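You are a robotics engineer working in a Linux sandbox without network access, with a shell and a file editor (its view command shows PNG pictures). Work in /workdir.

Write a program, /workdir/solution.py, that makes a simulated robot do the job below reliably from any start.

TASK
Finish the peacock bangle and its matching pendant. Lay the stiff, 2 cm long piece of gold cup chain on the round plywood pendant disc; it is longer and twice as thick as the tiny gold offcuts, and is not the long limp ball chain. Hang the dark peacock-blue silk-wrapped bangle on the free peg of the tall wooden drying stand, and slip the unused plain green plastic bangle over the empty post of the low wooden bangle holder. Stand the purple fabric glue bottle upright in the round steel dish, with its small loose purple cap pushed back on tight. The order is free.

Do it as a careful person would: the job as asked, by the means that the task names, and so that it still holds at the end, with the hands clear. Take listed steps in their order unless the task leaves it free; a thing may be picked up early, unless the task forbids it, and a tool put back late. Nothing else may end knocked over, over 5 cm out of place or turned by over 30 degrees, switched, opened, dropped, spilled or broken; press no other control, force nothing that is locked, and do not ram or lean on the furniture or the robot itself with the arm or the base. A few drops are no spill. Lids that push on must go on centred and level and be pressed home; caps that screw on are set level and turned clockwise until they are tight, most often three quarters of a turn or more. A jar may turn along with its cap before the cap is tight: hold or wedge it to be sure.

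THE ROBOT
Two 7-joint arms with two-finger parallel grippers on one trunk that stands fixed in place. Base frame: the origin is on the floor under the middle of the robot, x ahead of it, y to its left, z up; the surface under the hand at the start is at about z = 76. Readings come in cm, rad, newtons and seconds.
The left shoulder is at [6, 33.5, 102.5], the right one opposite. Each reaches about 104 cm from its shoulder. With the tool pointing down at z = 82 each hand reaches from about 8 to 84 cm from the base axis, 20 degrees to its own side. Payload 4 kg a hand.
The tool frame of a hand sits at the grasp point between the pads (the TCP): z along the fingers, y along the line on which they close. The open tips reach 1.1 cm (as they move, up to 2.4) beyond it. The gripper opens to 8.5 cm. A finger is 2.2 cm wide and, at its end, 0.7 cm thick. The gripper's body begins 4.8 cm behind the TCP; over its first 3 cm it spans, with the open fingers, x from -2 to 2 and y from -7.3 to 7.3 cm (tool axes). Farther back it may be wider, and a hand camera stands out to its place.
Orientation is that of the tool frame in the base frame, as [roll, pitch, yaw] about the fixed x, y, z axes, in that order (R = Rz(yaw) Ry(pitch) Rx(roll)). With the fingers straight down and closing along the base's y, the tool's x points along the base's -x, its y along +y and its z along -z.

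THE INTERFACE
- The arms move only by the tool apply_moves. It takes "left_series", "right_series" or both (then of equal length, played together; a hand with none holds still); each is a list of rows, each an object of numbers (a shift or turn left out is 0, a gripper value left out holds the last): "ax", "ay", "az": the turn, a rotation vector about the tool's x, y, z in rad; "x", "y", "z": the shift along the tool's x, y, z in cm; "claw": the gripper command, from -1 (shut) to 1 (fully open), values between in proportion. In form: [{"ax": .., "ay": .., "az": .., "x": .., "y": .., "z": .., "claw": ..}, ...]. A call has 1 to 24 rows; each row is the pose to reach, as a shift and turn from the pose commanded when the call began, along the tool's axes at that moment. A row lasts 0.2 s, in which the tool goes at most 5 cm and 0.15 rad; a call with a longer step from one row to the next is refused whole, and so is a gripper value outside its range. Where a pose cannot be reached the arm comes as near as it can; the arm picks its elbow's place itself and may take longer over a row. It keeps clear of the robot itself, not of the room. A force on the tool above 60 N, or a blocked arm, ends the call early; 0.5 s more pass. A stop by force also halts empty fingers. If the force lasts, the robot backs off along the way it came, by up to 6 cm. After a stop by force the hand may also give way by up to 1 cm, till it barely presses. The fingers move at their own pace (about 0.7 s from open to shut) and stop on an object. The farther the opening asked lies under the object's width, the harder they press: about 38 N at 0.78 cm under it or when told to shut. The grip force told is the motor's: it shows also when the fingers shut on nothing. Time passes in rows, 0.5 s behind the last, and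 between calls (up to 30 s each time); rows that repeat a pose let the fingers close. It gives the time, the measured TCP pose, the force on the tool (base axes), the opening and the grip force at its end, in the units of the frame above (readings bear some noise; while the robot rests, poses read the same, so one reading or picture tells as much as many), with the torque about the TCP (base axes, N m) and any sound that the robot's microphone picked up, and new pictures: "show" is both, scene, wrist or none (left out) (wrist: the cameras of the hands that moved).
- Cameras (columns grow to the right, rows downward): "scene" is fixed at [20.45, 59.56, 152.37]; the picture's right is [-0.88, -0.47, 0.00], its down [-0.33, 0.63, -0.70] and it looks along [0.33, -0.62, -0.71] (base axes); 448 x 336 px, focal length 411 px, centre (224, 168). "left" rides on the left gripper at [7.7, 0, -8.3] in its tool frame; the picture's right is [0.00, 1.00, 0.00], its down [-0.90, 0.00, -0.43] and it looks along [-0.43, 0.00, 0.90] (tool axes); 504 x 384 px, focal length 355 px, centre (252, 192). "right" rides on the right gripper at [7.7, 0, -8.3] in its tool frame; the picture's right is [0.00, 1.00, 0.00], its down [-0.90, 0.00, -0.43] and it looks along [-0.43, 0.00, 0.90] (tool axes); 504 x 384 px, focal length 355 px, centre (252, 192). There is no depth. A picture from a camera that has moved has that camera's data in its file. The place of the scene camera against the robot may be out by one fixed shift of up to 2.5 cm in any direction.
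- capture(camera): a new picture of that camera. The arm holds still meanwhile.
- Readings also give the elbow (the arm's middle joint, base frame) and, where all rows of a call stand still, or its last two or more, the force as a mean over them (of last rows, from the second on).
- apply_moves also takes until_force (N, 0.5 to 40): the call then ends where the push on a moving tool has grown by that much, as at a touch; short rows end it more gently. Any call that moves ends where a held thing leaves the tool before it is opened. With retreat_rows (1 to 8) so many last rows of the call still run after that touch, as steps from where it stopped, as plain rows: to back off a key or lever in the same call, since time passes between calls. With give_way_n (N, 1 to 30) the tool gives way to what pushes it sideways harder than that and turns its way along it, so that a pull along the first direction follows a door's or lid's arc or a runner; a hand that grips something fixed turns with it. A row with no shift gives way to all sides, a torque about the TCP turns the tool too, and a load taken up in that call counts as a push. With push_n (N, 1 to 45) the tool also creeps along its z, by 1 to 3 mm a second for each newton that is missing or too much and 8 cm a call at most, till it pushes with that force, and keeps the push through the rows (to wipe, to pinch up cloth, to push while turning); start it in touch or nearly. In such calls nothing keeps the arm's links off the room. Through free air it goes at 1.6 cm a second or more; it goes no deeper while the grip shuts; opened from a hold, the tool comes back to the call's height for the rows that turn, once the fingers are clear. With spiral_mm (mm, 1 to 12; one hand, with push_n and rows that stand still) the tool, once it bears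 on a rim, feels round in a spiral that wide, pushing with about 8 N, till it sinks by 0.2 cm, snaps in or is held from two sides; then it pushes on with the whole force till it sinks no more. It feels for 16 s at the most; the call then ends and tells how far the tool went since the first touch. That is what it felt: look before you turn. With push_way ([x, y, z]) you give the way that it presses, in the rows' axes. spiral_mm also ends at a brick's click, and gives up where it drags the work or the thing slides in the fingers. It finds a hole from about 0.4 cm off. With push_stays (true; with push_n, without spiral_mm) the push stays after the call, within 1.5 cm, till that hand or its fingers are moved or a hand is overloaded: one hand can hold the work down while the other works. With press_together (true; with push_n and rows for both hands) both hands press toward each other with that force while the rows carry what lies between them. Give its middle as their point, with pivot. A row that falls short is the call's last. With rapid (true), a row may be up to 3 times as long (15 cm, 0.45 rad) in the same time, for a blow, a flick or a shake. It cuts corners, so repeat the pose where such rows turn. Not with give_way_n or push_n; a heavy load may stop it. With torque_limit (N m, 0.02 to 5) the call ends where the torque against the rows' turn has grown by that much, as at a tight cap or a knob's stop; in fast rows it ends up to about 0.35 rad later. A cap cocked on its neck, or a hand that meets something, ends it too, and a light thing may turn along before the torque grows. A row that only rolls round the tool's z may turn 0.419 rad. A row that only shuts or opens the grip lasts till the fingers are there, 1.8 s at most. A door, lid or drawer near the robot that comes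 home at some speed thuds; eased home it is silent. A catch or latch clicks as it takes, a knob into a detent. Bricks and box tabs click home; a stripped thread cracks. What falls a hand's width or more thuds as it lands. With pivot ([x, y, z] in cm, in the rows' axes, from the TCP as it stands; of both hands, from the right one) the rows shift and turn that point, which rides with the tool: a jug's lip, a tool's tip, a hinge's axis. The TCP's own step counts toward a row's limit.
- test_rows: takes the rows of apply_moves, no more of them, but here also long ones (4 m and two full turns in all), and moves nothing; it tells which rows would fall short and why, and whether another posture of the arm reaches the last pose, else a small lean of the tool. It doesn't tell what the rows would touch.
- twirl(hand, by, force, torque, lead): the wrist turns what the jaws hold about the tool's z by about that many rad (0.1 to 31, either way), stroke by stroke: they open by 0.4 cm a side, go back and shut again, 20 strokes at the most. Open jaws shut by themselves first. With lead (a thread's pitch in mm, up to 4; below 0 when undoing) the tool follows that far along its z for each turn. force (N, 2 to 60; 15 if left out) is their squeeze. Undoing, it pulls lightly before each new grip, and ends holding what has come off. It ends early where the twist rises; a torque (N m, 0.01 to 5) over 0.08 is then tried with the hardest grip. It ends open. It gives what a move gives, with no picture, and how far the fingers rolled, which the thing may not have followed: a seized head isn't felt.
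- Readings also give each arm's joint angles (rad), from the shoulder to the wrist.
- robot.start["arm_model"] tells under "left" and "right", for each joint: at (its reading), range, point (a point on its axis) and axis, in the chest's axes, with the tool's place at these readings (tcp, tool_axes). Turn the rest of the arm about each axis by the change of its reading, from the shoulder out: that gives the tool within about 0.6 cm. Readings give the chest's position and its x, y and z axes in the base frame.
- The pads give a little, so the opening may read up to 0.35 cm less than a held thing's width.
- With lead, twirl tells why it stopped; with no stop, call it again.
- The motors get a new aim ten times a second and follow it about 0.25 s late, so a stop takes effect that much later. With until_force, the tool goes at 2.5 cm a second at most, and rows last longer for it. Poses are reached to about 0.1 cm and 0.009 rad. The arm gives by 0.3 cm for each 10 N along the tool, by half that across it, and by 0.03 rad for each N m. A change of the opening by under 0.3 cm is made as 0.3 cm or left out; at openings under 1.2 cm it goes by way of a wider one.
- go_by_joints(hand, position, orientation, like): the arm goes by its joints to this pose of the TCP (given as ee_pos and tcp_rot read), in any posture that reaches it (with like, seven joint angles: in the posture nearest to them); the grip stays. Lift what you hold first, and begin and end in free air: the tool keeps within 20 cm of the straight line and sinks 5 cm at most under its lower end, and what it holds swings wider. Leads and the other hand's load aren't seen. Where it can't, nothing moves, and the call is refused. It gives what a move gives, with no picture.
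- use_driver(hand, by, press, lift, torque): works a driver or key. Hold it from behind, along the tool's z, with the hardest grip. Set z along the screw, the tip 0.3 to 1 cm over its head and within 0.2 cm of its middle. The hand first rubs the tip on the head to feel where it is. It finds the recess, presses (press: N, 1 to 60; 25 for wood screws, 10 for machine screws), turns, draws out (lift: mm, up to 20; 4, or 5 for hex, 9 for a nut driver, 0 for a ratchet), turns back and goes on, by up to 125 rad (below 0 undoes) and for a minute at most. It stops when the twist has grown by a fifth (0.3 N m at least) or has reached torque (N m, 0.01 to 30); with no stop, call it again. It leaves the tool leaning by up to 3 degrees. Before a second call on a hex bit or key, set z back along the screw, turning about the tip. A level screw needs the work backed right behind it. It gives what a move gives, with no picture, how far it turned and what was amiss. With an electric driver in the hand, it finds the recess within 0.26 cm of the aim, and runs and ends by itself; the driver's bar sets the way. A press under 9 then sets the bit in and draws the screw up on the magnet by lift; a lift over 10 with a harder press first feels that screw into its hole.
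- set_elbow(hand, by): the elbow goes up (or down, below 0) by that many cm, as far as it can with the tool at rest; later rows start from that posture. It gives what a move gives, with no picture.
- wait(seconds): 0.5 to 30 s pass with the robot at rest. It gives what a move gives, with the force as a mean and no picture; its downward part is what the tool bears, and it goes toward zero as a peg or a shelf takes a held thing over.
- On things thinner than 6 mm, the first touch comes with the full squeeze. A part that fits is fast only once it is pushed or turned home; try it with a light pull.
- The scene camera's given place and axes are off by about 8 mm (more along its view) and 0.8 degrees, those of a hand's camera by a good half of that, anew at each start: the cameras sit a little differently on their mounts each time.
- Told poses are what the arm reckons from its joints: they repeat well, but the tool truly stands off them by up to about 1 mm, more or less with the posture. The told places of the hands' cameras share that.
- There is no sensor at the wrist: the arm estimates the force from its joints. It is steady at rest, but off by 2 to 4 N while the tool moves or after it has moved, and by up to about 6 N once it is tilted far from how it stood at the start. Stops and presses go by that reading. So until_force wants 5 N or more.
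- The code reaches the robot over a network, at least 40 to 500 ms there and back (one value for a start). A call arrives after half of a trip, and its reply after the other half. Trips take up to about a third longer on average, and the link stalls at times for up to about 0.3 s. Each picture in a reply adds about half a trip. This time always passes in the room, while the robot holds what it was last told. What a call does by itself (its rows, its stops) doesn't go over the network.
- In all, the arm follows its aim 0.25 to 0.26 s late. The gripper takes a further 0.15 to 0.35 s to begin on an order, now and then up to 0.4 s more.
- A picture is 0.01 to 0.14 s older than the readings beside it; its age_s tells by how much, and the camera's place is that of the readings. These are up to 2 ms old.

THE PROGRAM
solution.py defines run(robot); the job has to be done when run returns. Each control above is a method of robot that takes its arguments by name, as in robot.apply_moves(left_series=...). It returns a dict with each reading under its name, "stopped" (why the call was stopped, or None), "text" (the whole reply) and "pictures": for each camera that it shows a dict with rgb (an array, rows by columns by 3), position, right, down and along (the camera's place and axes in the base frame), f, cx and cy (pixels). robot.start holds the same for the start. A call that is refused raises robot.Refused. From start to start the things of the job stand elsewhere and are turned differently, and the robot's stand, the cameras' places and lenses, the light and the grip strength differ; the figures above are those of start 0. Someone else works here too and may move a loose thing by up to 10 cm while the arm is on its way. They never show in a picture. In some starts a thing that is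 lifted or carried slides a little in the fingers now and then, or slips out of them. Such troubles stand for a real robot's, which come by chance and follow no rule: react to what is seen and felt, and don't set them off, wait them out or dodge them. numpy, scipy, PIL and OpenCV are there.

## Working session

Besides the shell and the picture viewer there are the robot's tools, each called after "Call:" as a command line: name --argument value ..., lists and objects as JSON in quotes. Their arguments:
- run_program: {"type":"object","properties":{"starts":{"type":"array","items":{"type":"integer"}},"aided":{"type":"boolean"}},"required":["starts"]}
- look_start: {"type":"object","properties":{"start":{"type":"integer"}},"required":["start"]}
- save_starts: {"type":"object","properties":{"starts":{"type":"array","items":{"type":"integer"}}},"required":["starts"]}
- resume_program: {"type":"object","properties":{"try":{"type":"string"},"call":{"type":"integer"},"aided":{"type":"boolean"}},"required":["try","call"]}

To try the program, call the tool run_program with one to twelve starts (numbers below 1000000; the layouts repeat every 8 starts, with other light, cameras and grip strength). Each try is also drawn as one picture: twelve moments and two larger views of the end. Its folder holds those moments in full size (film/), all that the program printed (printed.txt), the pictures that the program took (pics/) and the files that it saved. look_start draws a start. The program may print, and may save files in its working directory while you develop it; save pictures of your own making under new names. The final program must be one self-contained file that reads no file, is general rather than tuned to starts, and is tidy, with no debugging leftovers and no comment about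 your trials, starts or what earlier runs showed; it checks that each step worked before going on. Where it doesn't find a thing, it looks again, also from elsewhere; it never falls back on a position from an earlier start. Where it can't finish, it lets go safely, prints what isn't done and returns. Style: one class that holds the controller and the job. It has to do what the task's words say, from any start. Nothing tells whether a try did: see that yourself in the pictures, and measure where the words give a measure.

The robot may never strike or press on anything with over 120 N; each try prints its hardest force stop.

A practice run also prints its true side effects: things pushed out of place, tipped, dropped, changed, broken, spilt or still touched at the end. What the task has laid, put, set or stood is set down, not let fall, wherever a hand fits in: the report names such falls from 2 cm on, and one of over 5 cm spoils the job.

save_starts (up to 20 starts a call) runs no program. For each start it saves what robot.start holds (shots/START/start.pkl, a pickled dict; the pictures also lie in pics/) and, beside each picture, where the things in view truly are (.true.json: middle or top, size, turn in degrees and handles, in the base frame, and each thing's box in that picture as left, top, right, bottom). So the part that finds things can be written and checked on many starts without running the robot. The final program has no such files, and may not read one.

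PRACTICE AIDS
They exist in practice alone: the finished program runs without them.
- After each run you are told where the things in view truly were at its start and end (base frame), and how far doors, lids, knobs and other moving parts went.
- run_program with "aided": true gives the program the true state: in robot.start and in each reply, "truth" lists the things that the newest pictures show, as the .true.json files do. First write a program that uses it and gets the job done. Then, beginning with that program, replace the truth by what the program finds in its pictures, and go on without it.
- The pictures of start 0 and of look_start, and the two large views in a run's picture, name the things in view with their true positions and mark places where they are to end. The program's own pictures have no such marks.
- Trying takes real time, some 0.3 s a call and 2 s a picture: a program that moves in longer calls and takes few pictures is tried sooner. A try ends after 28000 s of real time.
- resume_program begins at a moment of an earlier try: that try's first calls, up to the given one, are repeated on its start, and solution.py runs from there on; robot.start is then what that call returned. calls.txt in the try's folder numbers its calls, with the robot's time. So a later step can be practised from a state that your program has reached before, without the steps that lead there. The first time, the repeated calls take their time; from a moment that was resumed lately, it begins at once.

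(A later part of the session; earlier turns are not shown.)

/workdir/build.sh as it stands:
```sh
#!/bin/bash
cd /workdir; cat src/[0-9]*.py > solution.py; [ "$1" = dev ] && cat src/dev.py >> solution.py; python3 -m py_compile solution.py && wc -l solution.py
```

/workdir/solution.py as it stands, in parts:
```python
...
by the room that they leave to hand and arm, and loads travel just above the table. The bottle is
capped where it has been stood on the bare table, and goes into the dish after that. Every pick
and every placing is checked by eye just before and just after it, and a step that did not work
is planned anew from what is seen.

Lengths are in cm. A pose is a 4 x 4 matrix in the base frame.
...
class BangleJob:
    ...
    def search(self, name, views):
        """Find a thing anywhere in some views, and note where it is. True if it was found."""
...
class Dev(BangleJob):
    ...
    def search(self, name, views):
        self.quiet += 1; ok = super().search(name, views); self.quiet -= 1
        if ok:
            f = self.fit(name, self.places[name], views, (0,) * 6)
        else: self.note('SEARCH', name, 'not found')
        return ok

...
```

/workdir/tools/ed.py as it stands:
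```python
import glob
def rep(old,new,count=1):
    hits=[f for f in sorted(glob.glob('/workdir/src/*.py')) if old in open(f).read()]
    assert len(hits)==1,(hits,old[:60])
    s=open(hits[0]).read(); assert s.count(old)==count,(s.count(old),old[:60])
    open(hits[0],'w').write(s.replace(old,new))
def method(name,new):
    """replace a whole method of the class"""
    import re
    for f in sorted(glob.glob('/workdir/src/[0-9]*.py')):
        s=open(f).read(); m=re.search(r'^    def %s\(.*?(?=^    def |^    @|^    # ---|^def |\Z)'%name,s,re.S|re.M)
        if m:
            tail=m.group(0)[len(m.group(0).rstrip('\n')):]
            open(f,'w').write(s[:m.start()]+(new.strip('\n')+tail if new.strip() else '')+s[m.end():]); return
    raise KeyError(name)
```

View /workdir/runs/069_start87/film.png

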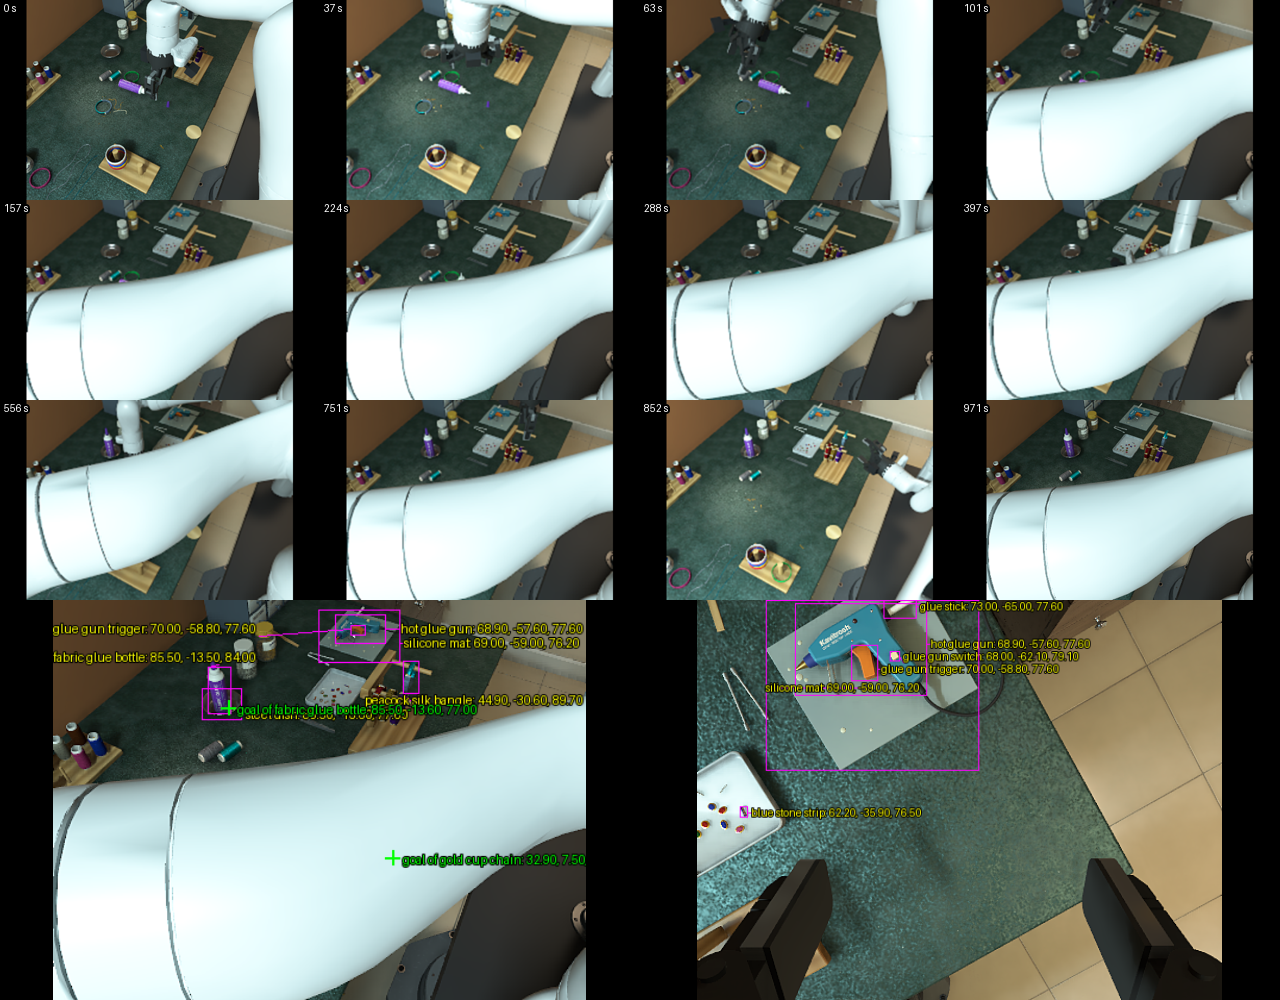

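```bash
cd /workdir && cp -r src /tmp/src_ctx12 && python3 - <<'EOF'
import sys
sys.path.insert(0,'tools')
from ed import *
rep("""capped where it has been stood on the bare table, and goes into the dish after that. Every pick
and every placing is checked by eye just before and just after it, and a step that did not work
is planned anew from what is seen.
""","""capped where it has been stood on the bare table, and goes into the dish after that. A loose thread
across the green bangle is laid beside it, so that it stays on the table. Every pick and every
placing is checked by eye just before and just after it, and a step that did not work is planned
anew from what is seen.
""")
EOF
./build.sh && wc -l solution.py && awk 'length>100' solution.py; python3 -m pyflakes solution.py 2>&1 | head; python3 - <<'EOF'
import ast,re,collections
src=open('/workdir/solution.py').read()
t=ast.parse(src)
words=collections.Counter(re.findall(r'[A-Za-z_][A-Za-z_0-9]*',src))
defs=[]
for n in ast.walk(t):
    if isinstance(n,(ast.FunctionDef,ast.ClassDef)): defs.append(n.name)
    if isinstance(n,(ast.Import,ast.ImportFrom)): defs+= [(a.asname or a.name) for a in n.names]
for n in t.body:
    if isinstance(n,ast.Assign):
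        for x in ast.walk(n.targets[0]):
            if isinstance(x,ast.Name): defs.append(x.id)
print('unused',[d for d in defs if words[d]<2])
attrs=collections.Counter(re.findall(r'self\.([a-z_]+)',src))
print('attrs once',[a for a,c in attrs.items() if c<2 and words[a]<2])
# unused locals
for f in ast.walk(t):
    if isinstance(f,ast.FunctionDef):
        st={x.id for x in ast.walk(f) if isinstance(x,ast.Name) and isinstance(x.ctx,ast.Store)}|{a.arg for a in f.args.args}
        ld={x.id for x in ast.walk(f) if isinstance(x,ast.Name) and isinstance(x.ctx,ast.Load)}
        u=st-ld-{'_','self'}
        if u: print(f.name,u)
print([l for l in src.splitlines() if re.search(r'open\(|truth|pickle|imwrite|TODO|debug|trial start|start \d',l)])
EOF
grep -n "print" solution.py
```

```text
1720 solution.py
1720 solution.py
python3.13: No module named pyflakes
unused ['__init__']
attrs once []
[]
1693:            print(f'{title}: {trouble}')
1716:        print('Not done: ' + ', '.join(undone) if undone else 'The job is done.')
```

Call:
run_program --starts '[94,95,96,97,98,99,100,101,102,103,104,105]'

```text
start 94: the program ran to its end; ended at 707 s after 372 calls; force stops 0; side effects: none; picture: runs/070_start94/film.png
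truly, at the start (base frame, cm): gold cup chain middle [48.1, -6.2, 76.2], turned -139.0 degrees; plywood pendant disc middle [53.5, 7.3, 76.1], turned -8.0 degrees; peacock silk bangle middle [80.1, 9.2, 76.6], turned -90.0 degrees; drying peg top [55.0, -35.5, 92.7], turned -90.0 degrees; plastic bangle middle [78.5, -10.4, 76.6], turned -90.0 degrees; front bangle post top [52.4, 26.0, 77.4], turned -90.0 degrees; fabric glue bottle middle [73.2, -4.7, 77.9], turned 94.0 degrees; steel dish middle [92.3, -22.5, 77.6], turned -47.0 degrees; beaded silk bangle middle [53.2, -24.5, 89.7], turned -90.0 degrees; beaded silk bangle middle [55.6, -24.5, 89.7], turned -90.0 degrees; beaded silk bangle middle [58.0, -24.5, 89.7], turned -90.0 degrees; drying stand middle [56.0, -30.0, 84.7], turned -90.0 degrees; plastic bangle middle [61.5, 26.1, 82.9], turned -18.0 degrees; plastic bangle middle [61.7, 25.8, 81.7], turned -36.0 degrees; plastic bangle middle [61.6, 26.0, 80.5], turned -54.0 degrees; bangle holder middle [57.0, 26.0, 80.6], turned -90.0 degrees
truly, at the end (base frame, cm): plywood pendant disc middle [53.5, 7.2, 76.1], turned -8.0 degrees; peacock silk bangle middle [54.3, -35.4, 89.7], turned -91.0 degrees; drying peg top [55.0, -35.5, 92.7], turned -90.0 degrees; plastic bangle middle [52.3, 26.0, 78.0], turned -31.0 degrees; front bangle post top [52.3, 26.0, 77.4], turned -90.0 degrees; fabric glue bottle middle [92.2, -22.3, 84.0], turned -149.0 degrees; steel dish middle [92.3, -22.5, 77.6], turned -47.0 degrees; beaded silk bangle middle [53.2, -24.5, 89.7], turned -90.0 degrees; beaded silk bangle middle [55.6, -24.5, 89.7], turned -90.0 degrees; beaded silk bangle middle [58.0, -24.5, 89.7], turned -90.0 degrees; drying stand middle [56.0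, -30.0, 84.7], turned -90.0 degrees
truly, parts that move: tweezer leg turns from 0 (shut) to 5 (open) degrees: -0 at the start, -0 to -0 on the way, -0 at the end; glue gun trigger turns from 0 (shut) to 22 (open) degrees: -0 at the start, -0 to -0 on the way, -0 at the end
green bangle: a thread had to be laid aside first
cup chain: it is not where it was
The job is done.

start 95: the program ran to its end; ended at 694 s after 379 calls; force stops 0; side effects: none; picture: runs/070_start95/film.png
truly, at the start (base frame, cm): gold cup chain middle [40.8, 18.7, 76.2], turned -19.0 degrees; plywood pendant disc middle [32.8, 7.4, 76.1], turned 166.0 degrees; peacock silk bangle middle [70.1, 14.2, 76.6], turned -90.0 degrees; drying peg top [45.0, -30.5, 92.7], turned -90.0 degrees; plastic bangle middle [68.5, -5.4, 76.6], turned -90.0 degrees; front bangle post top [42.4, 31.0, 77.4], turned -90.0 degrees; fabric glue bottle middle [63.2, 0.3, 77.9], turned 94.0 degrees; steel dish middle [85.5, -13.6, 77.6], turned -102.0 degrees; beaded silk bangle middle [43.2, -19.5, 89.7], turned -90.0 degrees; beaded silk bangle middle [45.6, -19.5, 89.7], turned -90.0 degrees; beaded silk bangle middle [48.0, -19.5, 89.7], turned -90.0 degrees; plastic bangle middle [51.5, 31.1, 82.9], turned -18.0 degrees; plastic bangle middle [51.7, 30.8, 81.7], turned -36.0 degrees; drying stand middle [46.0, -25.0, 84.7], turned -90.0 degrees; plastic bangle middle [51.6, 31.0, 80.5], turned -54.0 degrees; plastic bangle middle [51.4, 30.8, 79.3], turned -72.0 degrees
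truly, at the end (base frame, cm): gold cup chain middle [32.7, 7.3, 76.5], turned -45.0 degrees; plywood pendant disc middle [32.8, 7.4, 76.1], turned 166.0 degrees; peacock silk bangle middle [44.3, -30.4, 89.7], turned -90.0 degrees; drying peg top [45.0, -30.5, 92.7], turned -90.0 degrees; plastic bangle middle [42.2, 30.9, 78.0], turned -44.0 degrees; front bangle post top [42.4, 31.0, 77.4], turned -90.0 degrees; fabric glue bottle middle [85.6, -13.2, 84.0], turned -150.0 degrees; steel dish middle [85.5, -13.6, 77.6], turned -102.0 degrees; glue gun switch middle [68.0, -62.1, 79.1], slid to 0.0 (shut 0.0, open 0.8); silk strand middle [58.7, 45.1, 76.1]; glue gun trigger middle [70.0, -58.8, 77.6], turned to -0.0 degrees (shut 0.0, open 22.0); hot glue gun middle [68.9, -57.6, 77.6], turned -90.0 degrees; silicone mat middle [69.0, -59.0, 76.2], turned -90.0 degrees; plastic bangle middle [51.5, 31.0, 82.9], turned -18.0 degrees; glue stick middle [73.0, -65.0, 77.6], slid to 0.0 (shut 0.0, open 5.5); plastic bangle middle [51.6, 30.8, 81.7], turned -36.0 degrees
truly, parts that move: glue gun trigger turns from 0 (shut) to 22 (open) degrees: -0 at the start, -0 to -0 on the way, -0 at the end; glue stick slides from 0 (shut) to 55 (open) mm: 0 at the start, 0 to 0 on the way, 0 at the end; tweezer leg turns from 0 (shut) to 5 (open) degrees: -0 at the start, -0 to -0 on the way, -0 at the end; red stone drawer slides from 0 (shut) to 105 (open) mm: 0 at the start, 0 to 0 on the way, 0 at the end; gold trim drawer slides from 0 (shut) to 105 (open) mm: 0 at the start, 0 to 0 on the way, 0 at the end; glue gun switch slides from 0 (shut) to 8 (open) mm: 0 at the start, 0 to 0 on the way, 0 at the end
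green bangle: a thread had to be laid aside first
The job is done.

start 96: the program ran to its end; ended at 898 s after 427 calls; force stops 0; side effects: none; picture: runs/070_start96/film.png
truly, at the start (base frame, cm): gold cup chain middle [38.6, -6.3, 76.2], turned -48.0 degrees; plywood pendant disc middle [38.7, 14.1, 76.1], turned 116.0 degrees; peacock silk bangle middle [75.1, 9.2, 76.6], turned -90.0 degrees; drying peg top [50.0, -35.5, 92.7], turned -90.0 degrees; plastic bangle middle [73.5, -10.4, 76.6], turned -90.0 degrees; front bangle post top [47.4, 26.0, 77.4], turned -90.0 degrees; fabric glue bottle middle [68.2, -4.7, 77.9], turned 94.0 degrees; steel dish middle [91.0, -20.3, 77.6], turned 58.0 degrees; beaded silk bangle middle [48.2, -24.5, 89.7], turned -90.0 degrees; beaded silk bangle middle [50.6, -24.5, 89.7], turned -90.0 degrees; beaded silk bangle middle [53.0, -24.5, 89.7], turned -90.0 degrees; drying stand middle [51.0, -30.0, 84.7], turned -90.0 degrees; plastic bangle middle [56.5, 26.1, 82.9], turned -18.0 degrees; plastic bangle middle [56.7, 25.8, 81.7], turned -36.0 degrees; plastic bangle middle [56.6, 26.0, 80.5], turned -54.0 degrees; plastic bangle middle [56.4, 25.8, 79.3], turned -72.0 degrees
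truly, at the end (base frame, cm): gold cup chain middle [38.7, 14.1, 76.5], turned -30.0 degrees; plywood pendant disc middle [38.7, 14.1, 76.1], turned 116.0 degrees; peacock silk bangle middle [49.6, -35.4, 89.7], turned -90.0 degrees; drying peg top [50.0, -35.5, 92.7], turned -90.0 degrees; plastic bangle middle [47.2, 26.0, 78.0], turned -40.0 degrees; front bangle post top [47.4, 26.0, 77.4], turned -90.0 degrees; fabric glue bottle middle [90.8, -20.2, 84.0], turned 165.0 degrees; steel dish middle [91.0, -20.3, 77.6], turned 58.0 degrees; beaded silk bangle middle [50.6, -24.5, 89.7], turned -90.0 degrees; beaded silk bangle middle [48.2, -24.5, 89.7], turned -90.0 degrees; beaded silk bangle middle [53.0, -24.5, 89.7], turned -90.0 degrees; glue gun trigger middle [75.0, -63.8, 77.6], turned to -0.0 degrees (shut 0.0, open 22.0); kitchen scale middle [73.5, 67.5, 76.9], turned -90.0 degrees; silk strand middle [63.7, 40.1, 76.1]; silicone mat middle [74.0, -64.0, 76.2], turned -90.0 degrees; hot glue gun middle [73.9, -62.6, 77.6], turned -90.0 degrees
truly, parts that move: tweezer leg turns from 0 (shut) to 5 (open) degrees: -0 at the start, -0 to -0 on the way, -0 at the end; glue gun trigger turns from 0 (shut) to 22 (open) degrees: -0 at the start, -0 to -0 on the way, -0 at the end; red stone drawer slides from 0 (shut) to 105 (open) mm: 0 at the start, 0 to 0 on the way, 0 at the end
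glue cap: it slipped out of the fingers
glue cap: the left hand was stopped: stopped in row 3 (left hand): the held thing left the tool; the commanded pose is now the measured one
glue cap: the right hand was stopped: stopped in row 5 (right hand): the held thing left the tool; the commanded pose is now the measured one
glue cap: the right hand fell short
glue cap: the fingers met something
The job is done.

start 97: the program ran to its end; ended at 788 s after 402 calls; force stops 0; side effects: none; picture: runs/070_start97/film.png
truly, at the start (base frame, cm): gold cup chain middle [68.7, 22.1, 76.2], turned 163.0 degrees; plywood pendant disc middle [45.3, 21.4, 76.1], turned -78.0 degrees; peacock silk bangle middle [75.1, 19.2, 76.6], turned -90.0 degrees; drying peg top [50.0, -25.5, 92.7], turned -90.0 degrees; plastic bangle middle [73.5, -0.4, 76.6], turned -90.0 degrees; front bangle post top [47.4, 36.0, 77.4], turned -90.0 degrees; fabric glue bottle middle [68.2, 5.3, 77.9], turned 94.0 degrees; steel dish middle [87.7, -12.9, 77.6], turned 57.0 degrees; beaded silk bangle middle [53.0, -14.5, 89.7], turned -90.0 degrees; beaded silk bangle middle [50.6, -14.5, 89.7], turned -90.0 degrees; beaded silk bangle middle [48.2, -14.5, 89.7], turned -90.0 degrees; drying stand middle [51.0, -20.0, 84.7], turned -90.0 degrees; plastic bangle middle [56.5, 36.1, 82.9], turned -18.0 degrees; plastic bangle middle [56.7, 35.8, 81.7], turned -36.0 degrees; plastic bangle middle [56.6, 36.0, 80.5], turned -54.0 degrees; tweezer leg middle [67.3, -15.0, 76.4], turned to -0.0 degrees (shut 0.0, open 5.0)
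truly, at the end (base frame, cm): gold cup chain middle [45.2, 21.3, 76.5], turned 165.0 degrees; plywood pendant disc middle [45.3, 21.3, 76.1], turned -78.0 degrees; plastic bangle middle [47.2, 35.9, 78.0], turned -15.0 degrees; front bangle post top [47.4, 36.0, 77.4], turned -90.0 degrees; plastic bangle middle [56.4, 36.0, 82.9], turned -18.0 degrees; plastic bangle middle [56.6, 35.8, 81.7], turned -36.0 degrees; silk strand middle [63.7, 50.1, 76.1]; plastic bangle middle [56.5, 36.0, 80.5], turned -54.0 degrees; glue gun switch middle [73.0, -57.1, 79.1], slid to 0.0 (shut 0.0, open 0.8); plastic bangle middle [56.4, 35.8, 79.3], turned -72.0 degrees; plastic bangle middle [56.6, 36.0, 78.1], turned -90.0 degrees; bangle holder middle [51.9, 36.0, 80.6], turned -90.0 degrees; silk strand middle [70.0, 47.9, 76.1]; glue gun trigger middle [75.0, -53.8, 77.6], turned to -0.0 degrees (shut 0.0, open 22.0); hot glue gun middle [73.9, -52.6, 77.6], turned -90.0 degrees; silicone mat middle [74.0, -54.0, 76.2], turned -90.0 degrees
truly, parts that move: tweezer leg turns from 0 (shut) to 5 (open) degrees: -0 at the start, -0 to -0 on the way, -0 at the end; glue gun trigger turns from 0 (shut) to 22 (open) degrees: -0 at the start, -0 to -0 on the way, -0 at the end; gold trim drawer slides from 0 (shut) to 105 (open) mm: 0 at the start, 0 to 0 on the way, 0 at the end; red stone drawer slides from 0 (shut) to 105 (open) mm: 0 at the start, 0 to 0 on the way, 0 at the end; glue gun switch slides from 0 (shut) to 8 (open) mm: 0 at the start, 0 to 0 on the way, 0 at the end
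glue cap: it has slid in the fingers
glue cap: it slipped out of the fingers
glue bottle: it has slid in the fingers
green bangle: a thread had to be laid aside first
cup chain: it slipped out of the fingers
The job is done.

start 98: the program ran to its end; ended at 676 s after 380 calls; force stops 0; side effects: none; picture: runs/070_start98/film.png
truly, at the start (base frame, cm): gold cup chain middle [47.8, -2.8, 76.2], turned 99.0 degrees; plywood pendant disc middle [45.4, 12.5, 76.1], turned -112.0 degrees; peacock silk bangle middle [80.1, 14.2, 76.6], turned -90.0 degrees; drying peg top [55.0, -30.5, 92.7], turned -90.0 degrees; plastic bangle middle [78.6, -5.4, 76.6], turned -90.0 degrees; front bangle post top [52.4, 31.0, 77.4], turned -90.0 degrees; fabric glue bottle middle [73.2, 0.3, 77.9], turned 94.0 degrees; steel dish middle [96.0, -11.2, 77.6], turned 163.0 degrees; beaded silk bangle middle [53.2, -19.5, 89.7], turned -90.0 degrees; beaded silk bangle middle [55.6, -19.5, 89.7], turned -90.0 degrees; beaded silk bangle middle [58.0, -19.5, 89.7], turned -90.0 degrees; drying stand middle [56.0, -25.0, 84.7], turned -90.0 degrees; plastic bangle middle [61.5, 31.1, 82.9], turned -18.0 degrees; plastic bangle middle [61.7, 30.9, 81.7], turned -36.0 degrees; plastic bangle middle [61.6, 31.1, 80.5], turned -54.0 degrees; bangle holder middle [57.0, 31.0, 80.6], turned -90.0 degrees
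truly, at the end (base frame, cm): gold cup chain middle [45.4, 12.5, 76.5], turned 150.0 degrees; plywood pendant disc middle [45.4, 12.6, 76.1], turned -112.0 degrees; peacock silk bangle middle [54.3, -30.4, 89.7], turned -91.0 degrees; drying peg top [55.0, -30.5, 92.7], turned -90.0 degrees; plastic bangle middle [52.1, 31.0, 78.0], turned -11.0 degrees; front bangle post top [52.4, 31.0, 77.4], turned -90.0 degrees; fabric glue bottle middle [95.9, -11.0, 84.0], turned -90.0 degrees; steel dish middle [96.0, -11.2, 77.6], turned 163.0 degrees; plastic bangle middle [61.4, 31.0, 82.9], turned -18.0 degrees; silk strand middle [68.7, 45.1, 76.1]; plastic bangle middle [61.6, 30.8, 81.7], turned -36.0 degrees; plastic bangle middle [61.5, 31.0, 80.5], turned -54.0 degrees
truly, parts that move: tweezer leg turns from 0 (shut) to 5 (open) degrees: -0 at the start, -0 to -0 on the way, -0 at the end
green bangle: a thread had to be laid aside first
cup chain: it is not where it was
The job is done.

start 99: the program ran to its end; ended at 723 s after 380 calls; force stops 0; side effects: none; picture: runs/070_start99/film.png
truly, at the start (base frame, cm): plywood pendant disc middle [47.7, 13.9, 76.1], turned 152.0 degrees; peacock silk bangle middle [75.1, 14.2, 76.6], turned -90.0 degrees; drying peg top [50.0, -30.5, 92.7], turned -90.0 degrees; plastic bangle middle [73.5, -5.4, 76.6], turned -90.0 degrees; front bangle post top [47.4, 31.0, 77.4], turned -90.0 degrees; fabric glue bottle middle [68.2, 0.3, 77.9], turned 94.0 degrees; steel dish middle [91.4, -18.2, 77.6], turned 161.0 degrees; beaded silk bangle middle [48.2, -19.5, 89.7], turned -90.0 degrees; beaded silk bangle middle [50.6, -19.5, 89.7], turned -90.0 degrees; beaded silk bangle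 middle [53.0, -19.5, 89.7], turned -90.0 degrees; plastic bangle middle [56.5, 31.1, 82.9], turned -18.0 degrees; plastic bangle middle [56.7, 30.8, 81.7], turned -36.0 degrees; drying stand middle [51.0, -25.0, 84.7], turned -90.0 degrees; plastic bangle middle [56.6, 31.0, 80.5], turned -54.0 degrees; plastic bangle middle [56.4, 30.8, 79.3], turned -72.0 degrees; bangle holder middle [52.0, 31.0, 80.6], turned -90.0 degrees
truly, at the end (base frame, cm): gold cup chain middle [47.7, 13.7, 76.5], turned 150.0 degrees; plywood pendant disc middle [47.7, 13.9, 76.1], turned 152.0 degrees; peacock silk bangle middle [49.3, -30.4, 89.7], turned -91.0 degrees; drying peg top [50.0, -30.5, 92.7], turned -90.0 degrees; plastic bangle middle [47.1, 30.9, 78.0], turned -17.0 degrees; front bangle post top [47.4, 31.0, 77.4], turned -90.0 degrees; fabric glue bottle middle [91.3, -18.1, 84.0], turned -136.0 degrees; steel dish middle [91.4, -18.2, 77.6], turned 161.0 degrees; glue gun switch middle [73.0, -62.1, 79.1], slid to 0.0 (shut 0.0, open 0.8); silk strand middle [63.7, 45.1, 76.1]; plastic bangle middle [56.4, 31.0, 82.9], turned -18.0 degrees; glue gun trigger middle [75.0, -58.8, 77.6], turned to -0.0 degrees (shut 0.0, open 22.0); plastic bangle middle [56.6, 30.8, 81.7], turned -36.0 degrees; hot glue gun middle [73.9, -57.6, 77.6], turned -90.0 degrees; silicone mat middle [74.0, -59.0, 76.2], turned -90.0 degrees; plastic bangle middle [56.5, 31.0, 80.5], turned -54.0 degrees
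truly, parts that move: tweezer leg turns from 0 (shut) to 5 (open) degrees: -0 at the start, -0 to -0 on the way, -0 at the end; glue gun trigger turns from 0 (shut) to 22 (open) degrees: -0 at the start, -0 to -0 on the way, -0 at the end; lamp shade turns from -35 (shut) to 35 (open) degrees: -0.3 at the start, -0.3 to -0.3 on the way, -0.3 at the end; red stone drawer slides from 0 (shut) to 105 (open) mm: 0 at the start, 0 to 0 on the way, 0 at the end; glue gun switch slides from 0 (shut) to 8 (open) mm: 0 at the start, 0 to 0 on the way, 0 at the end
green bangle: a thread had to be laid aside first
The job is done.

start 100: the program ran to its end; ended at 719 s after 383 calls; force stops 0; side effects: none; picture: runs/070_start100/film.png
truly, at the start (base frame, cm): gold cup chain middle [66.4, 5.7, 76.2], turned 51.0 degrees; plywood pendant disc middle [42.3, 8.9, 76.1], turned -38.0 degrees; peacock silk bangle middle [70.1, 14.2, 76.6], turned -90.0 degrees; drying peg top [45.0, -30.5, 92.7], turned -90.0 degrees; plastic bangle middle [68.6, -5.4, 76.6], turned -90.0 degrees; front bangle post top [42.4, 31.0, 77.4], turned -90.0 degrees; fabric glue bottle middle [63.2, 0.3, 77.9], turned 94.0 degrees; steel dish middle [81.4, -12.5, 77.6], turned -84.0 degrees; beaded silk bangle middle [43.2, -19.5, 89.7], turned -90.0 degrees; beaded silk bangle middle [45.6, -19.5, 89.7], turned -90.0 degrees; beaded silk bangle middle [48.0, -19.5, 89.7], turned -90.0 degrees; plastic bangle middle [51.5, 31.1, 82.9], turned -18.0 degrees; plastic bangle middle [51.7, 30.9, 81.7], turned -36.0 degrees; plastic bangle middle [51.6, 31.1, 80.5], turned -54.0 degrees; plastic bangle middle [51.4, 30.8, 79.3], turned -72.0 degrees; plastic bangle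 middle [51.6, 31.0, 78.1], turned -90.0 degrees
truly, at the end (base frame, cm): gold cup chain middle [42.3, 8.9, 76.5], turned -30.0 degrees; plywood pendant disc middle [42.3, 8.9, 76.1], turned -38.0 degrees; peacock silk bangle middle [44.5, -30.5, 89.7], turned -85.0 degrees; drying peg top [45.0, -30.5, 92.7], turned -90.0 degrees; plastic bangle middle [42.0, 31.0, 78.0], turned -14.0 degrees; front bangle post top [42.3, 31.0, 77.4], turned -90.0 degrees; fabric glue bottle middle [81.5, -12.7, 84.0], turned -135.0 degrees; steel dish middle [81.4, -12.5, 77.6], turned -84.0 degrees; glue gun switch middle [68.0, -62.1, 79.1], slid to 0.0 (shut 0.0, open 0.8); silk strand middle [58.7, 45.1, 76.1]; glue gun trigger middle [70.0, -58.8, 77.6], turned to -0.0 degrees (shut 0.0, open 22.0); hot glue gun middle [68.9, -57.6, 77.6], turned -90.0 degrees; silicone mat middle [69.0, -59.0, 76.2], turned -90.0 degrees; plastic bangle middle [51.4, 31.1, 82.8], turned -18.0 degrees; kitchen scale middle [68.5, 72.5, 76.9], turned -90.0 degrees; glue stick middle [73.0, -65.0, 77.6], slid to 0.0 (shut 0.0, open 5.5)
truly, parts that move: tweezer leg turns from 0 (shut) to 5 (open) degrees: -0 at the start, -0 to -0 on the way, -0 at the end; red stone drawer slides from 0 (shut) to 105 (open) mm: 0 at the start, 0 to 0 on the way, 0 at the end; gold trim drawer slides from 0 (shut) to 105 (open) mm: 0 at the start, 0 to 0 on the way, 0 at the end; glue gun trigger turns from 0 (shut) to 22 (open) degrees: -0 at the start, -0 to -0 on the way, -0 at the end; glue gun switch slides from 0 (shut) to 8 (open) mm: 0 at the start, 0 to 0 on the way, 0 at the end; glue stick slides from 0 (shut) to 55 (open) mm: 0 at the start, 0 to 0 on the way, 0 at the end
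green bangle: a thread had to be laid aside first
cup chain: it slipped out of the fingers
The job is done.

start 101: the program ran to its end; ended at 727 s after 350 calls; force stops 0; side effects: none; picture: runs/070_start101/film.png
truly, at the start (base frame, cm): gold cup chain middle [76.3, 29.7, 76.2], turned 6.0 degrees; plywood pendant disc middle [50.1, 22.2, 76.1], turned -3.0 degrees; peacock silk bangle middle [80.1, 19.2, 76.6], turned -90.0 degrees; drying peg top [55.0, -25.5, 92.7], turned -90.0 degrees; plastic bangle middle [78.6, -0.4, 76.6], turned -90.0 degrees; front bangle post top [52.4, 36.0, 77.4], turned -90.0 degrees; fabric glue bottle middle [73.2, 5.3, 77.9], turned 94.0 degrees; steel dish middle [93.2, -8.5, 77.6], turned -83.0 degrees; plastic bangle middle [61.5, 36.1, 82.9], turned -18.0 degrees; plastic bangle middle [61.7, 35.9, 81.7], turned -36.0 degrees; plastic bangle middle [61.6, 36.1, 80.5], turned -54.0 degrees; bangle holder middle [57.0, 36.0, 80.6], turned -90.0 degrees; plastic bangle middle [61.4, 35.8, 79.3], turned -72.0 degrees; beaded silk bangle middle [53.2, -14.5, 89.7], turned -90.0 degrees; plastic bangle middle [61.6, 36.0, 78.1], turned -90.0 degrees; beaded silk bangle middle [55.6, -14.5, 89.7], turned -90.0 degrees
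truly, at the end (base frame, cm): gold cup chain middle [50.0, 22.3, 76.5], turned 0.0 degrees; plywood pendant disc middle [50.1, 22.2, 76.1], turned -3.0 degrees; peacock silk bangle middle [54.3, -25.4, 89.7], turned -91.0 degrees; drying peg top [55.0, -25.5, 92.7], turned -90.0 degrees; plastic bangle middle [52.2, 35.9, 78.0], turned -15.0 degrees; front bangle post top [52.3, 36.0, 77.4], turned -90.0 degrees; fabric glue bottle middle [93.3, -8.6, 84.0], turned -105.0 degrees; steel dish middle [93.2, -8.5, 77.6], turned -83.0 degrees; plastic bangle middle [61.3, 36.0, 82.8], turned -18.0 degrees; plastic bangle middle [61.5, 35.8, 81.6], turned -36.0 degrees; plastic bangle middle [61.4, 36.0, 80.4], turned -54.0 degrees; silk strand middle [68.7, 50.1, 76.1]; plastic bangle middle [61.3, 35.8, 79.2], turned -72.0 degrees; bangle holder middle [56.9, 36.0, 80.5], turned -90.0 degrees; plastic bangle middle [61.4, 36.0, 78.0], turned -90.0 degrees; glue gun switch middle [78.0, -57.1, 79.1], slid to 0.0 (shut 0.0, open 0.8)
truly, parts that move: tweezer leg turns from 0 (shut) to 5 (open) degrees: -0 at the start, -0 to -0 on the way, -0 at the end; glue gun switch slides from 0 (shut) to 8 (open) mm: 0 at the start, 0 to 0 on the way, 0 at the end
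green bangle: a thread had to be laid aside first
The job is done.

start 102: the program ran to its end; ended at 749 s after 349 calls; force stops 0; side effects: none; picture: runs/070_start102/film.png
truly, at the start (base frame, cm): gold cup chain middle [48.1, -6.2, 76.2], turned -139.0 degrees; plywood pendant disc middle [53.5, 7.3, 76.1], turned -8.0 degrees; peacock silk bangle middle [80.1, 9.2, 76.6], turned -90.0 degrees; drying peg top [55.0, -35.5, 92.7], turned -90.0 degrees; plastic bangle middle [78.5, -10.4, 76.6], turned -90.0 degrees; front bangle post top [52.4, 26.0, 77.4], turned -90.0 degrees; fabric glue bottle middle [73.2, -4.7, 77.9], turned 94.0 degrees; steel dish middle [92.3, -22.5, 77.6], turned -47.0 degrees; beaded silk bangle middle [53.2, -24.5, 89.7], turned -90.0 degrees; beaded silk bangle middle [55.6, -24.5, 89.7], turned -90.0 degrees; beaded silk bangle middle [58.0, -24.5, 89.7], turned -90.0 degrees; drying stand middle [56.0, -30.0, 84.7], turned -90.0 degrees; plastic bangle middle [61.5, 26.1, 82.9], turned -18.0 degrees; plastic bangle middle [61.7, 25.8, 81.7], turned -36.0 degrees; glue cap middle [57.0, -4.0, 77.5], turned -90.0 degrees; plastic bangle middle [61.6, 26.0, 80.5], turned -54.0 degrees
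truly, at the end (base frame, cm): plywood pendant disc middle [53.5, 7.3, 76.1], turned -8.0 degrees; peacock silk bangle middle [54.2, -35.4, 89.7], turned -92.0 degrees; drying peg top [55.0, -35.5, 92.7], turned -90.0 degrees; plastic bangle middle [52.1, 25.9, 78.0], turned -29.0 degrees; front bangle post top [52.3, 25.9, 77.4], turned -90.0 degrees; fabric glue bottle middle [92.2, -22.2, 84.0], turned -151.0 degrees; steel dish middle [92.3, -22.5, 77.6], turned -47.0 degrees; beaded silk bangle middle [53.2, -24.5, 89.7], turned -90.0 degrees; beaded silk bangle middle [55.6, -24.5, 89.7], turned -90.0 degrees; beaded silk bangle middle [58.0, -24.5, 89.7], turned -90.0 degrees; glue gun switch middle [78.0, -67.1, 79.1], slid to 0.0 (shut 0.0, open 0.8); drying stand middle [56.0, -30.0, 84.7], turned -90.0 degrees
truly, parts that move: tweezer leg turns from 0 (shut) to 5 (open) degrees: -0 at the start, -0 to -0 on the way, -0 at the end; glue gun switch slides from 0 (shut) to 8 (open) mm: 0 at the start, 0 to 0 on the way, 0 at the end; glue gun trigger turns from 0 (shut) to 22 (open) degrees: -0 at the start, -0 to -0 on the way, -0 at the end
green bangle: a thread had to be laid aside first
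green bangle: it has moved
The job is done.

start 103: the program ran to its end; ended at 985 s after 430 calls; force stops 0; side effects: none; picture: runs/070_start103/film.png
truly, at the start (base frame, cm): gold cup chain middle [40.8, 18.7, 76.2], turned -19.0 degrees; plywood pendant disc middle [32.8, 7.4, 76.1], turned 166.0 degrees; peacock silk bangle middle [70.1, 14.2, 76.6], turned -90.0 degrees; drying peg top [45.0, -30.5, 92.7], turned -90.0 degrees; plastic bangle middle [68.5, -5.4, 76.6], turned -90.0 degrees; front bangle post top [42.4, 31.0, 77.4], turned -90.0 degrees; fabric glue bottle middle [63.2, 0.3, 77.9], turned 94.0 degrees; steel dish middle [85.5, -13.6, 77.6], turned -102.0 degrees; beaded silk bangle middle [48.0, -19.5, 89.7], turned -90.0 degrees; beaded silk bangle middle [45.6, -19.5, 89.7], turned -90.0 degrees; beaded silk bangle middle [43.2, -19.5, 89.7], turned -90.0 degrees; drying stand middle [46.0, -25.0, 84.7], turned -90.0 degrees; tweezers middle [63.5, -19.4, 76.4], turned -2.0 degrees; tweezer leg middle [62.3, -20.0, 76.4], turned to -0.0 degrees (shut 0.0, open 5.0); round stone middle [62.1, -28.0, 76.5], turned 35.0 degrees; round stone middle [62.7, -29.3, 76.5], turned -14.0 degrees
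truly, at the end (base frame, cm): gold cup chain middle [32.6, 7.2, 76.5], turned -45.0 degrees; plywood pendant disc middle [32.7, 7.3, 76.1], turned 166.0 degrees; peacock silk bangle middle [44.4, -30.5, 89.7], turned 89.0 degrees; drying peg top [45.0, -30.5, 92.7], turned -90.0 degrees; plastic bangle middle [42.1, 31.0, 78.0], turned -39.0 degrees; front bangle post top [42.4, 31.0, 77.4], turned -90.0 degrees; fabric glue bottle middle [85.5, -13.4, 84.0], turned 47.0 degrees; steel dish middle [85.5, -13.6, 77.6], turned -102.0 degrees; glue gun switch middle [68.0, -62.1, 79.1], slid to 0.0 (shut 0.0, open 0.8); glue gun trigger middle [70.0, -58.8, 77.6], turned to -0.0 degrees (shut 0.0, open 22.0); silk strand middle [58.7, 45.1, 76.1]; hot glue gun middle [68.9, -57.6, 77.6], turned -90.0 degrees; silicone mat middle [69.0, -59.0, 76.2], turned -90.0 degrees; plastic bangle middle [51.5, 31.0, 82.9], turned -18.0 degrees; glue stick middle [73.0, -65.0, 77.6], slid to 0.0 (shut 0.0, open 5.5); plastic bangle middle [51.6, 30.8, 81.7], turned -36.0 degrees
truly, parts that move: tweezer leg turns from 0 (shut) to 5 (open) degrees: -0 at the start, -0 to -0 on the way, -0 at the end; red stone drawer slides from 0 (shut) to 105 (open) mm: 0 at the start, 0 to 0 on the way, 0 at the end; gold trim drawer slides from 0 (shut) to 105 (open) mm: 0 at the start, 0 to 0 on the way, 0 at the end; green stone drawer slides from 0 (shut) to 105 (open) mm: 0 at the start, 0 to 0 on the way, 0 at the end; glue gun trigger turns from 0 (shut) to 22 (open) degrees: -0 at the start, -0 to -0 on the way, -0 at the end; glue gun switch slides from 0 (shut) to 8 (open) mm: 0 at the start, 0 to 0 on the way, 0 at the end; glue stick slides from 0 (shut) to 55 (open) mm: 0 at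 the start, 0 to 0 on the way, 0 at the end
glue cap: it slipped out of the fingers
glue cap: it slipped out of the fingers
peacock bangle: it slipped out of the fingers
The job is done.

start 104: the program ran to its end; ended at 850 s after 367 calls; force stops 0; side effects: none; picture: runs/070_start104/film.png
truly, at the start (base frame, cm): gold cup chain middle [38.6, -6.3, 76.2], turned -48.0 degrees; plywood pendant disc middle [38.7, 14.1, 76.1], turned 116.0 degrees; peacock silk bangle middle [75.1, 9.2, 76.6], turned -90.0 degrees; drying peg top [50.0, -35.5, 92.7], turned -90.0 degrees; plastic bangle middle [73.5, -10.4, 76.6], turned -90.0 degrees; front bangle post top [47.4, 26.0, 77.4], turned -90.0 degrees; fabric glue bottle middle [68.2, -4.7, 77.9], turned 94.0 degrees; steel dish middle [91.0, -20.3, 77.6], turned 58.0 degrees; beaded silk bangle middle [48.2, -24.5, 89.7], turned -90.0 degrees; beaded silk bangle middle [50.6, -24.5, 89.7], turned -90.0 degrees; beaded silk bangle middle [53.0, -24.5, 89.7], turned -90.0 degrees; plastic bangle middle [56.5, 26.1, 82.9], turned -18.0 degrees; plastic bangle middle [56.7, 25.8, 81.7], turned -36.0 degrees; plastic bangle middle [56.6, 26.0, 80.5], turned -54.0 degrees; plastic bangle middle [56.4, 25.8, 79.3], turned -72.0 degrees; plastic bangle middle [56.6, 26.0, 78.1], turned -90.0 degrees
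truly, at the end (base frame, cm): gold cup chain middle [38.7, 14.2, 76.5], turned -30.0 degrees; plywood pendant disc middle [38.8, 14.3, 76.1], turned 116.0 degrees; peacock silk bangle middle [49.6, -35.4, 89.7], turned -89.0 degrees; drying peg top [50.0, -35.5, 92.7], turned -90.0 degrees; plastic bangle middle [47.2, 25.9, 78.0], turned -11.0 degrees; front bangle post top [47.4, 25.9, 77.4], turned -90.0 degrees; fabric glue bottle middle [90.9, -20.3, 84.0], turned -60.0 degrees; steel dish middle [91.0, -20.3, 77.6], turned 58.0 degrees; beaded silk bangle middle [50.6, -24.5, 89.7], turned -90.0 degrees; beaded silk bangle middle [48.2, -24.5, 89.7], turned -90.0 degrees; beaded silk bangle middle [53.0, -24.5, 89.7], turned -90.0 degrees; kitchen scale middle [73.5, 67.5, 76.9], turned -90.0 degrees; glue gun trigger middle [75.0, -63.8, 77.6], turned to -0.0 degrees (shut 0.0, open 22.0); silk strand middle [63.7, 40.1, 76.1]; silicone mat middle [74.0, -64.0, 76.2], turned -90.0 degrees; hot glue gun middle [73.9, -62.6, 77.6], turned -90.0 degrees
truly, parts that move: tweezer leg turns from 0 (shut) to 5 (open) degrees: -0 at the start, -0 to -0 on the way, -0 at the end; glue gun trigger turns from 0 (shut) to 22 (open) degrees: -0 at the start, -0 to -0 on the way, -0 at the end; red stone drawer slides from 0 (shut) to 105 (open) mm: 0 at the start, 0 to 0 on the way, 0 at the end
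green bangle: a thread had to be laid aside first
The job is done.

start 105: the program ran to its end; ended at 657 s after 368 calls; force stops 0; side effects: none; picture: runs/070_start105/film.png
truly, at the start (base frame, cm): gold cup chain middle [68.7, 22.1, 76.2], turned 163.0 degrees; plywood pendant disc middle [45.3, 21.4, 76.1], turned -78.0 degrees; peacock silk bangle middle [75.1, 19.2, 76.6], turned -90.0 degrees; drying peg top [50.0, -25.5, 92.7], turned -90.0 degrees; plastic bangle middle [73.5, -0.4, 76.6], turned -90.0 degrees; front bangle post top [47.4, 36.0, 77.4], turned -90.0 degrees; fabric glue bottle middle [68.2, 5.3, 77.9], turned 94.0 degrees; steel dish middle [87.7, -12.9, 77.6], turned 57.0 degrees; beaded silk bangle middle [48.2, -14.5, 89.7], turned -90.0 degrees; beaded silk bangle middle [50.6, -14.5, 89.7], turned -90.0 degrees; beaded silk bangle middle [53.0, -14.5, 89.7], turned -90.0 degrees; drying stand middle [51.0, -20.0, 84.7], turned -90.0 degrees; glue cap middle [52.0, 6.0, 77.5], turned -90.0 degrees; plastic bangle middle [56.5, 36.1, 82.9], turned -18.0 degrees; tweezers middle [68.5, -14.4, 76.4], turned -2.0 degrees; tweezer leg middle [67.3, -15.0, 76.4], turned to -0.0 degrees (shut 0.0, open 5.0)
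truly, at the end (base frame, cm): gold cup chain middle [45.4, 21.4, 76.5], turned 165.0 degrees; plywood pendant disc middle [45.3, 21.4, 76.1], turned -78.0 degrees; peacock silk bangle middle [49.5, -25.5, 89.7], turned 90.0 degrees; drying peg top [50.0, -25.5, 92.7], turned -90.0 degrees; plastic bangle middle [47.2, 35.9, 78.0], turned -18.0 degrees; front bangle post top [47.4, 35.9, 77.4], turned -90.0 degrees; fabric glue bottle middle [87.8, -13.2, 84.0], turned -136.0 degrees; steel dish middle [87.7, -12.9, 77.6], turned 57.0 degrees; plastic bangle middle [56.4, 35.9, 82.9], turned -18.0 degrees; plastic bangle middle [56.6, 35.7, 81.7], turned -36.0 degrees; silk strand middle [63.7, 50.0, 76.1]; glue gun switch middle [73.0, -57.1, 79.1], slid to 0.0 (shut 0.0, open 0.8); plastic bangle middle [56.5, 35.9, 80.5], turned -54.0 degrees; plastic bangle middle [56.4, 35.7, 79.3], turned -72.0 degrees; plastic bangle middle [56.5, 35.9, 78.1], turned -90.0 degrees; bangle holder middle [51.9, 35.9, 80.6], turned -90.0 degrees
truly, parts that move: tweezer leg turns from 0 (shut) to 5 (open) degrees: -0 at the start, -0 to -0 on the way, -0 at the end; red stone drawer slides from 0 (shut) to 105 (open) mm: 0 at the start, 0 to 0 on the way, 0 at the end; gold trim drawer slides from 0 (shut) to 105 (open) mm: 0 at the start, 0 to 0 on the way, 0 at the end; glue gun switch slides from 0 (shut) to 8 (open) mm: 0 at the start, 0 to 0 on the way, 0 at the end
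glue cap: it has slid in the fingers
green bangle: a thread had to be laid aside first
The job is done.
```

```bash
cd /workdir && ls runs/070_start94 runs/070_start94/film && ls runs/070_start94/pics | tail -12 && tail -5 runs/070_start94/calls.txt | cut -c1-200
```

```text
runs/070_start94:
calls.txt
film
film.png
pics
printed.txt
solution.py

runs/070_start94/film:
00_0s.png
01_22s.png
02_49s.png
03_87s.png
04_132s.png
05_166s.png
06_207s.png
07_263s.png
08_336s.png
09_477s.png
10_590s.png
11_707s.png
388_right.json
388_right.png
396_right.json
396_right.png
400_right.json
400_right.png
404_right.json
404_right.png
409_right.json
409_right.png
415_right.json
415_right.png
368 698.5 s capture
369 700.6 s set_elbow
370 700.9 s test_rows
371 705.7 s apply_moves
372 707.2 s apply_moves
```

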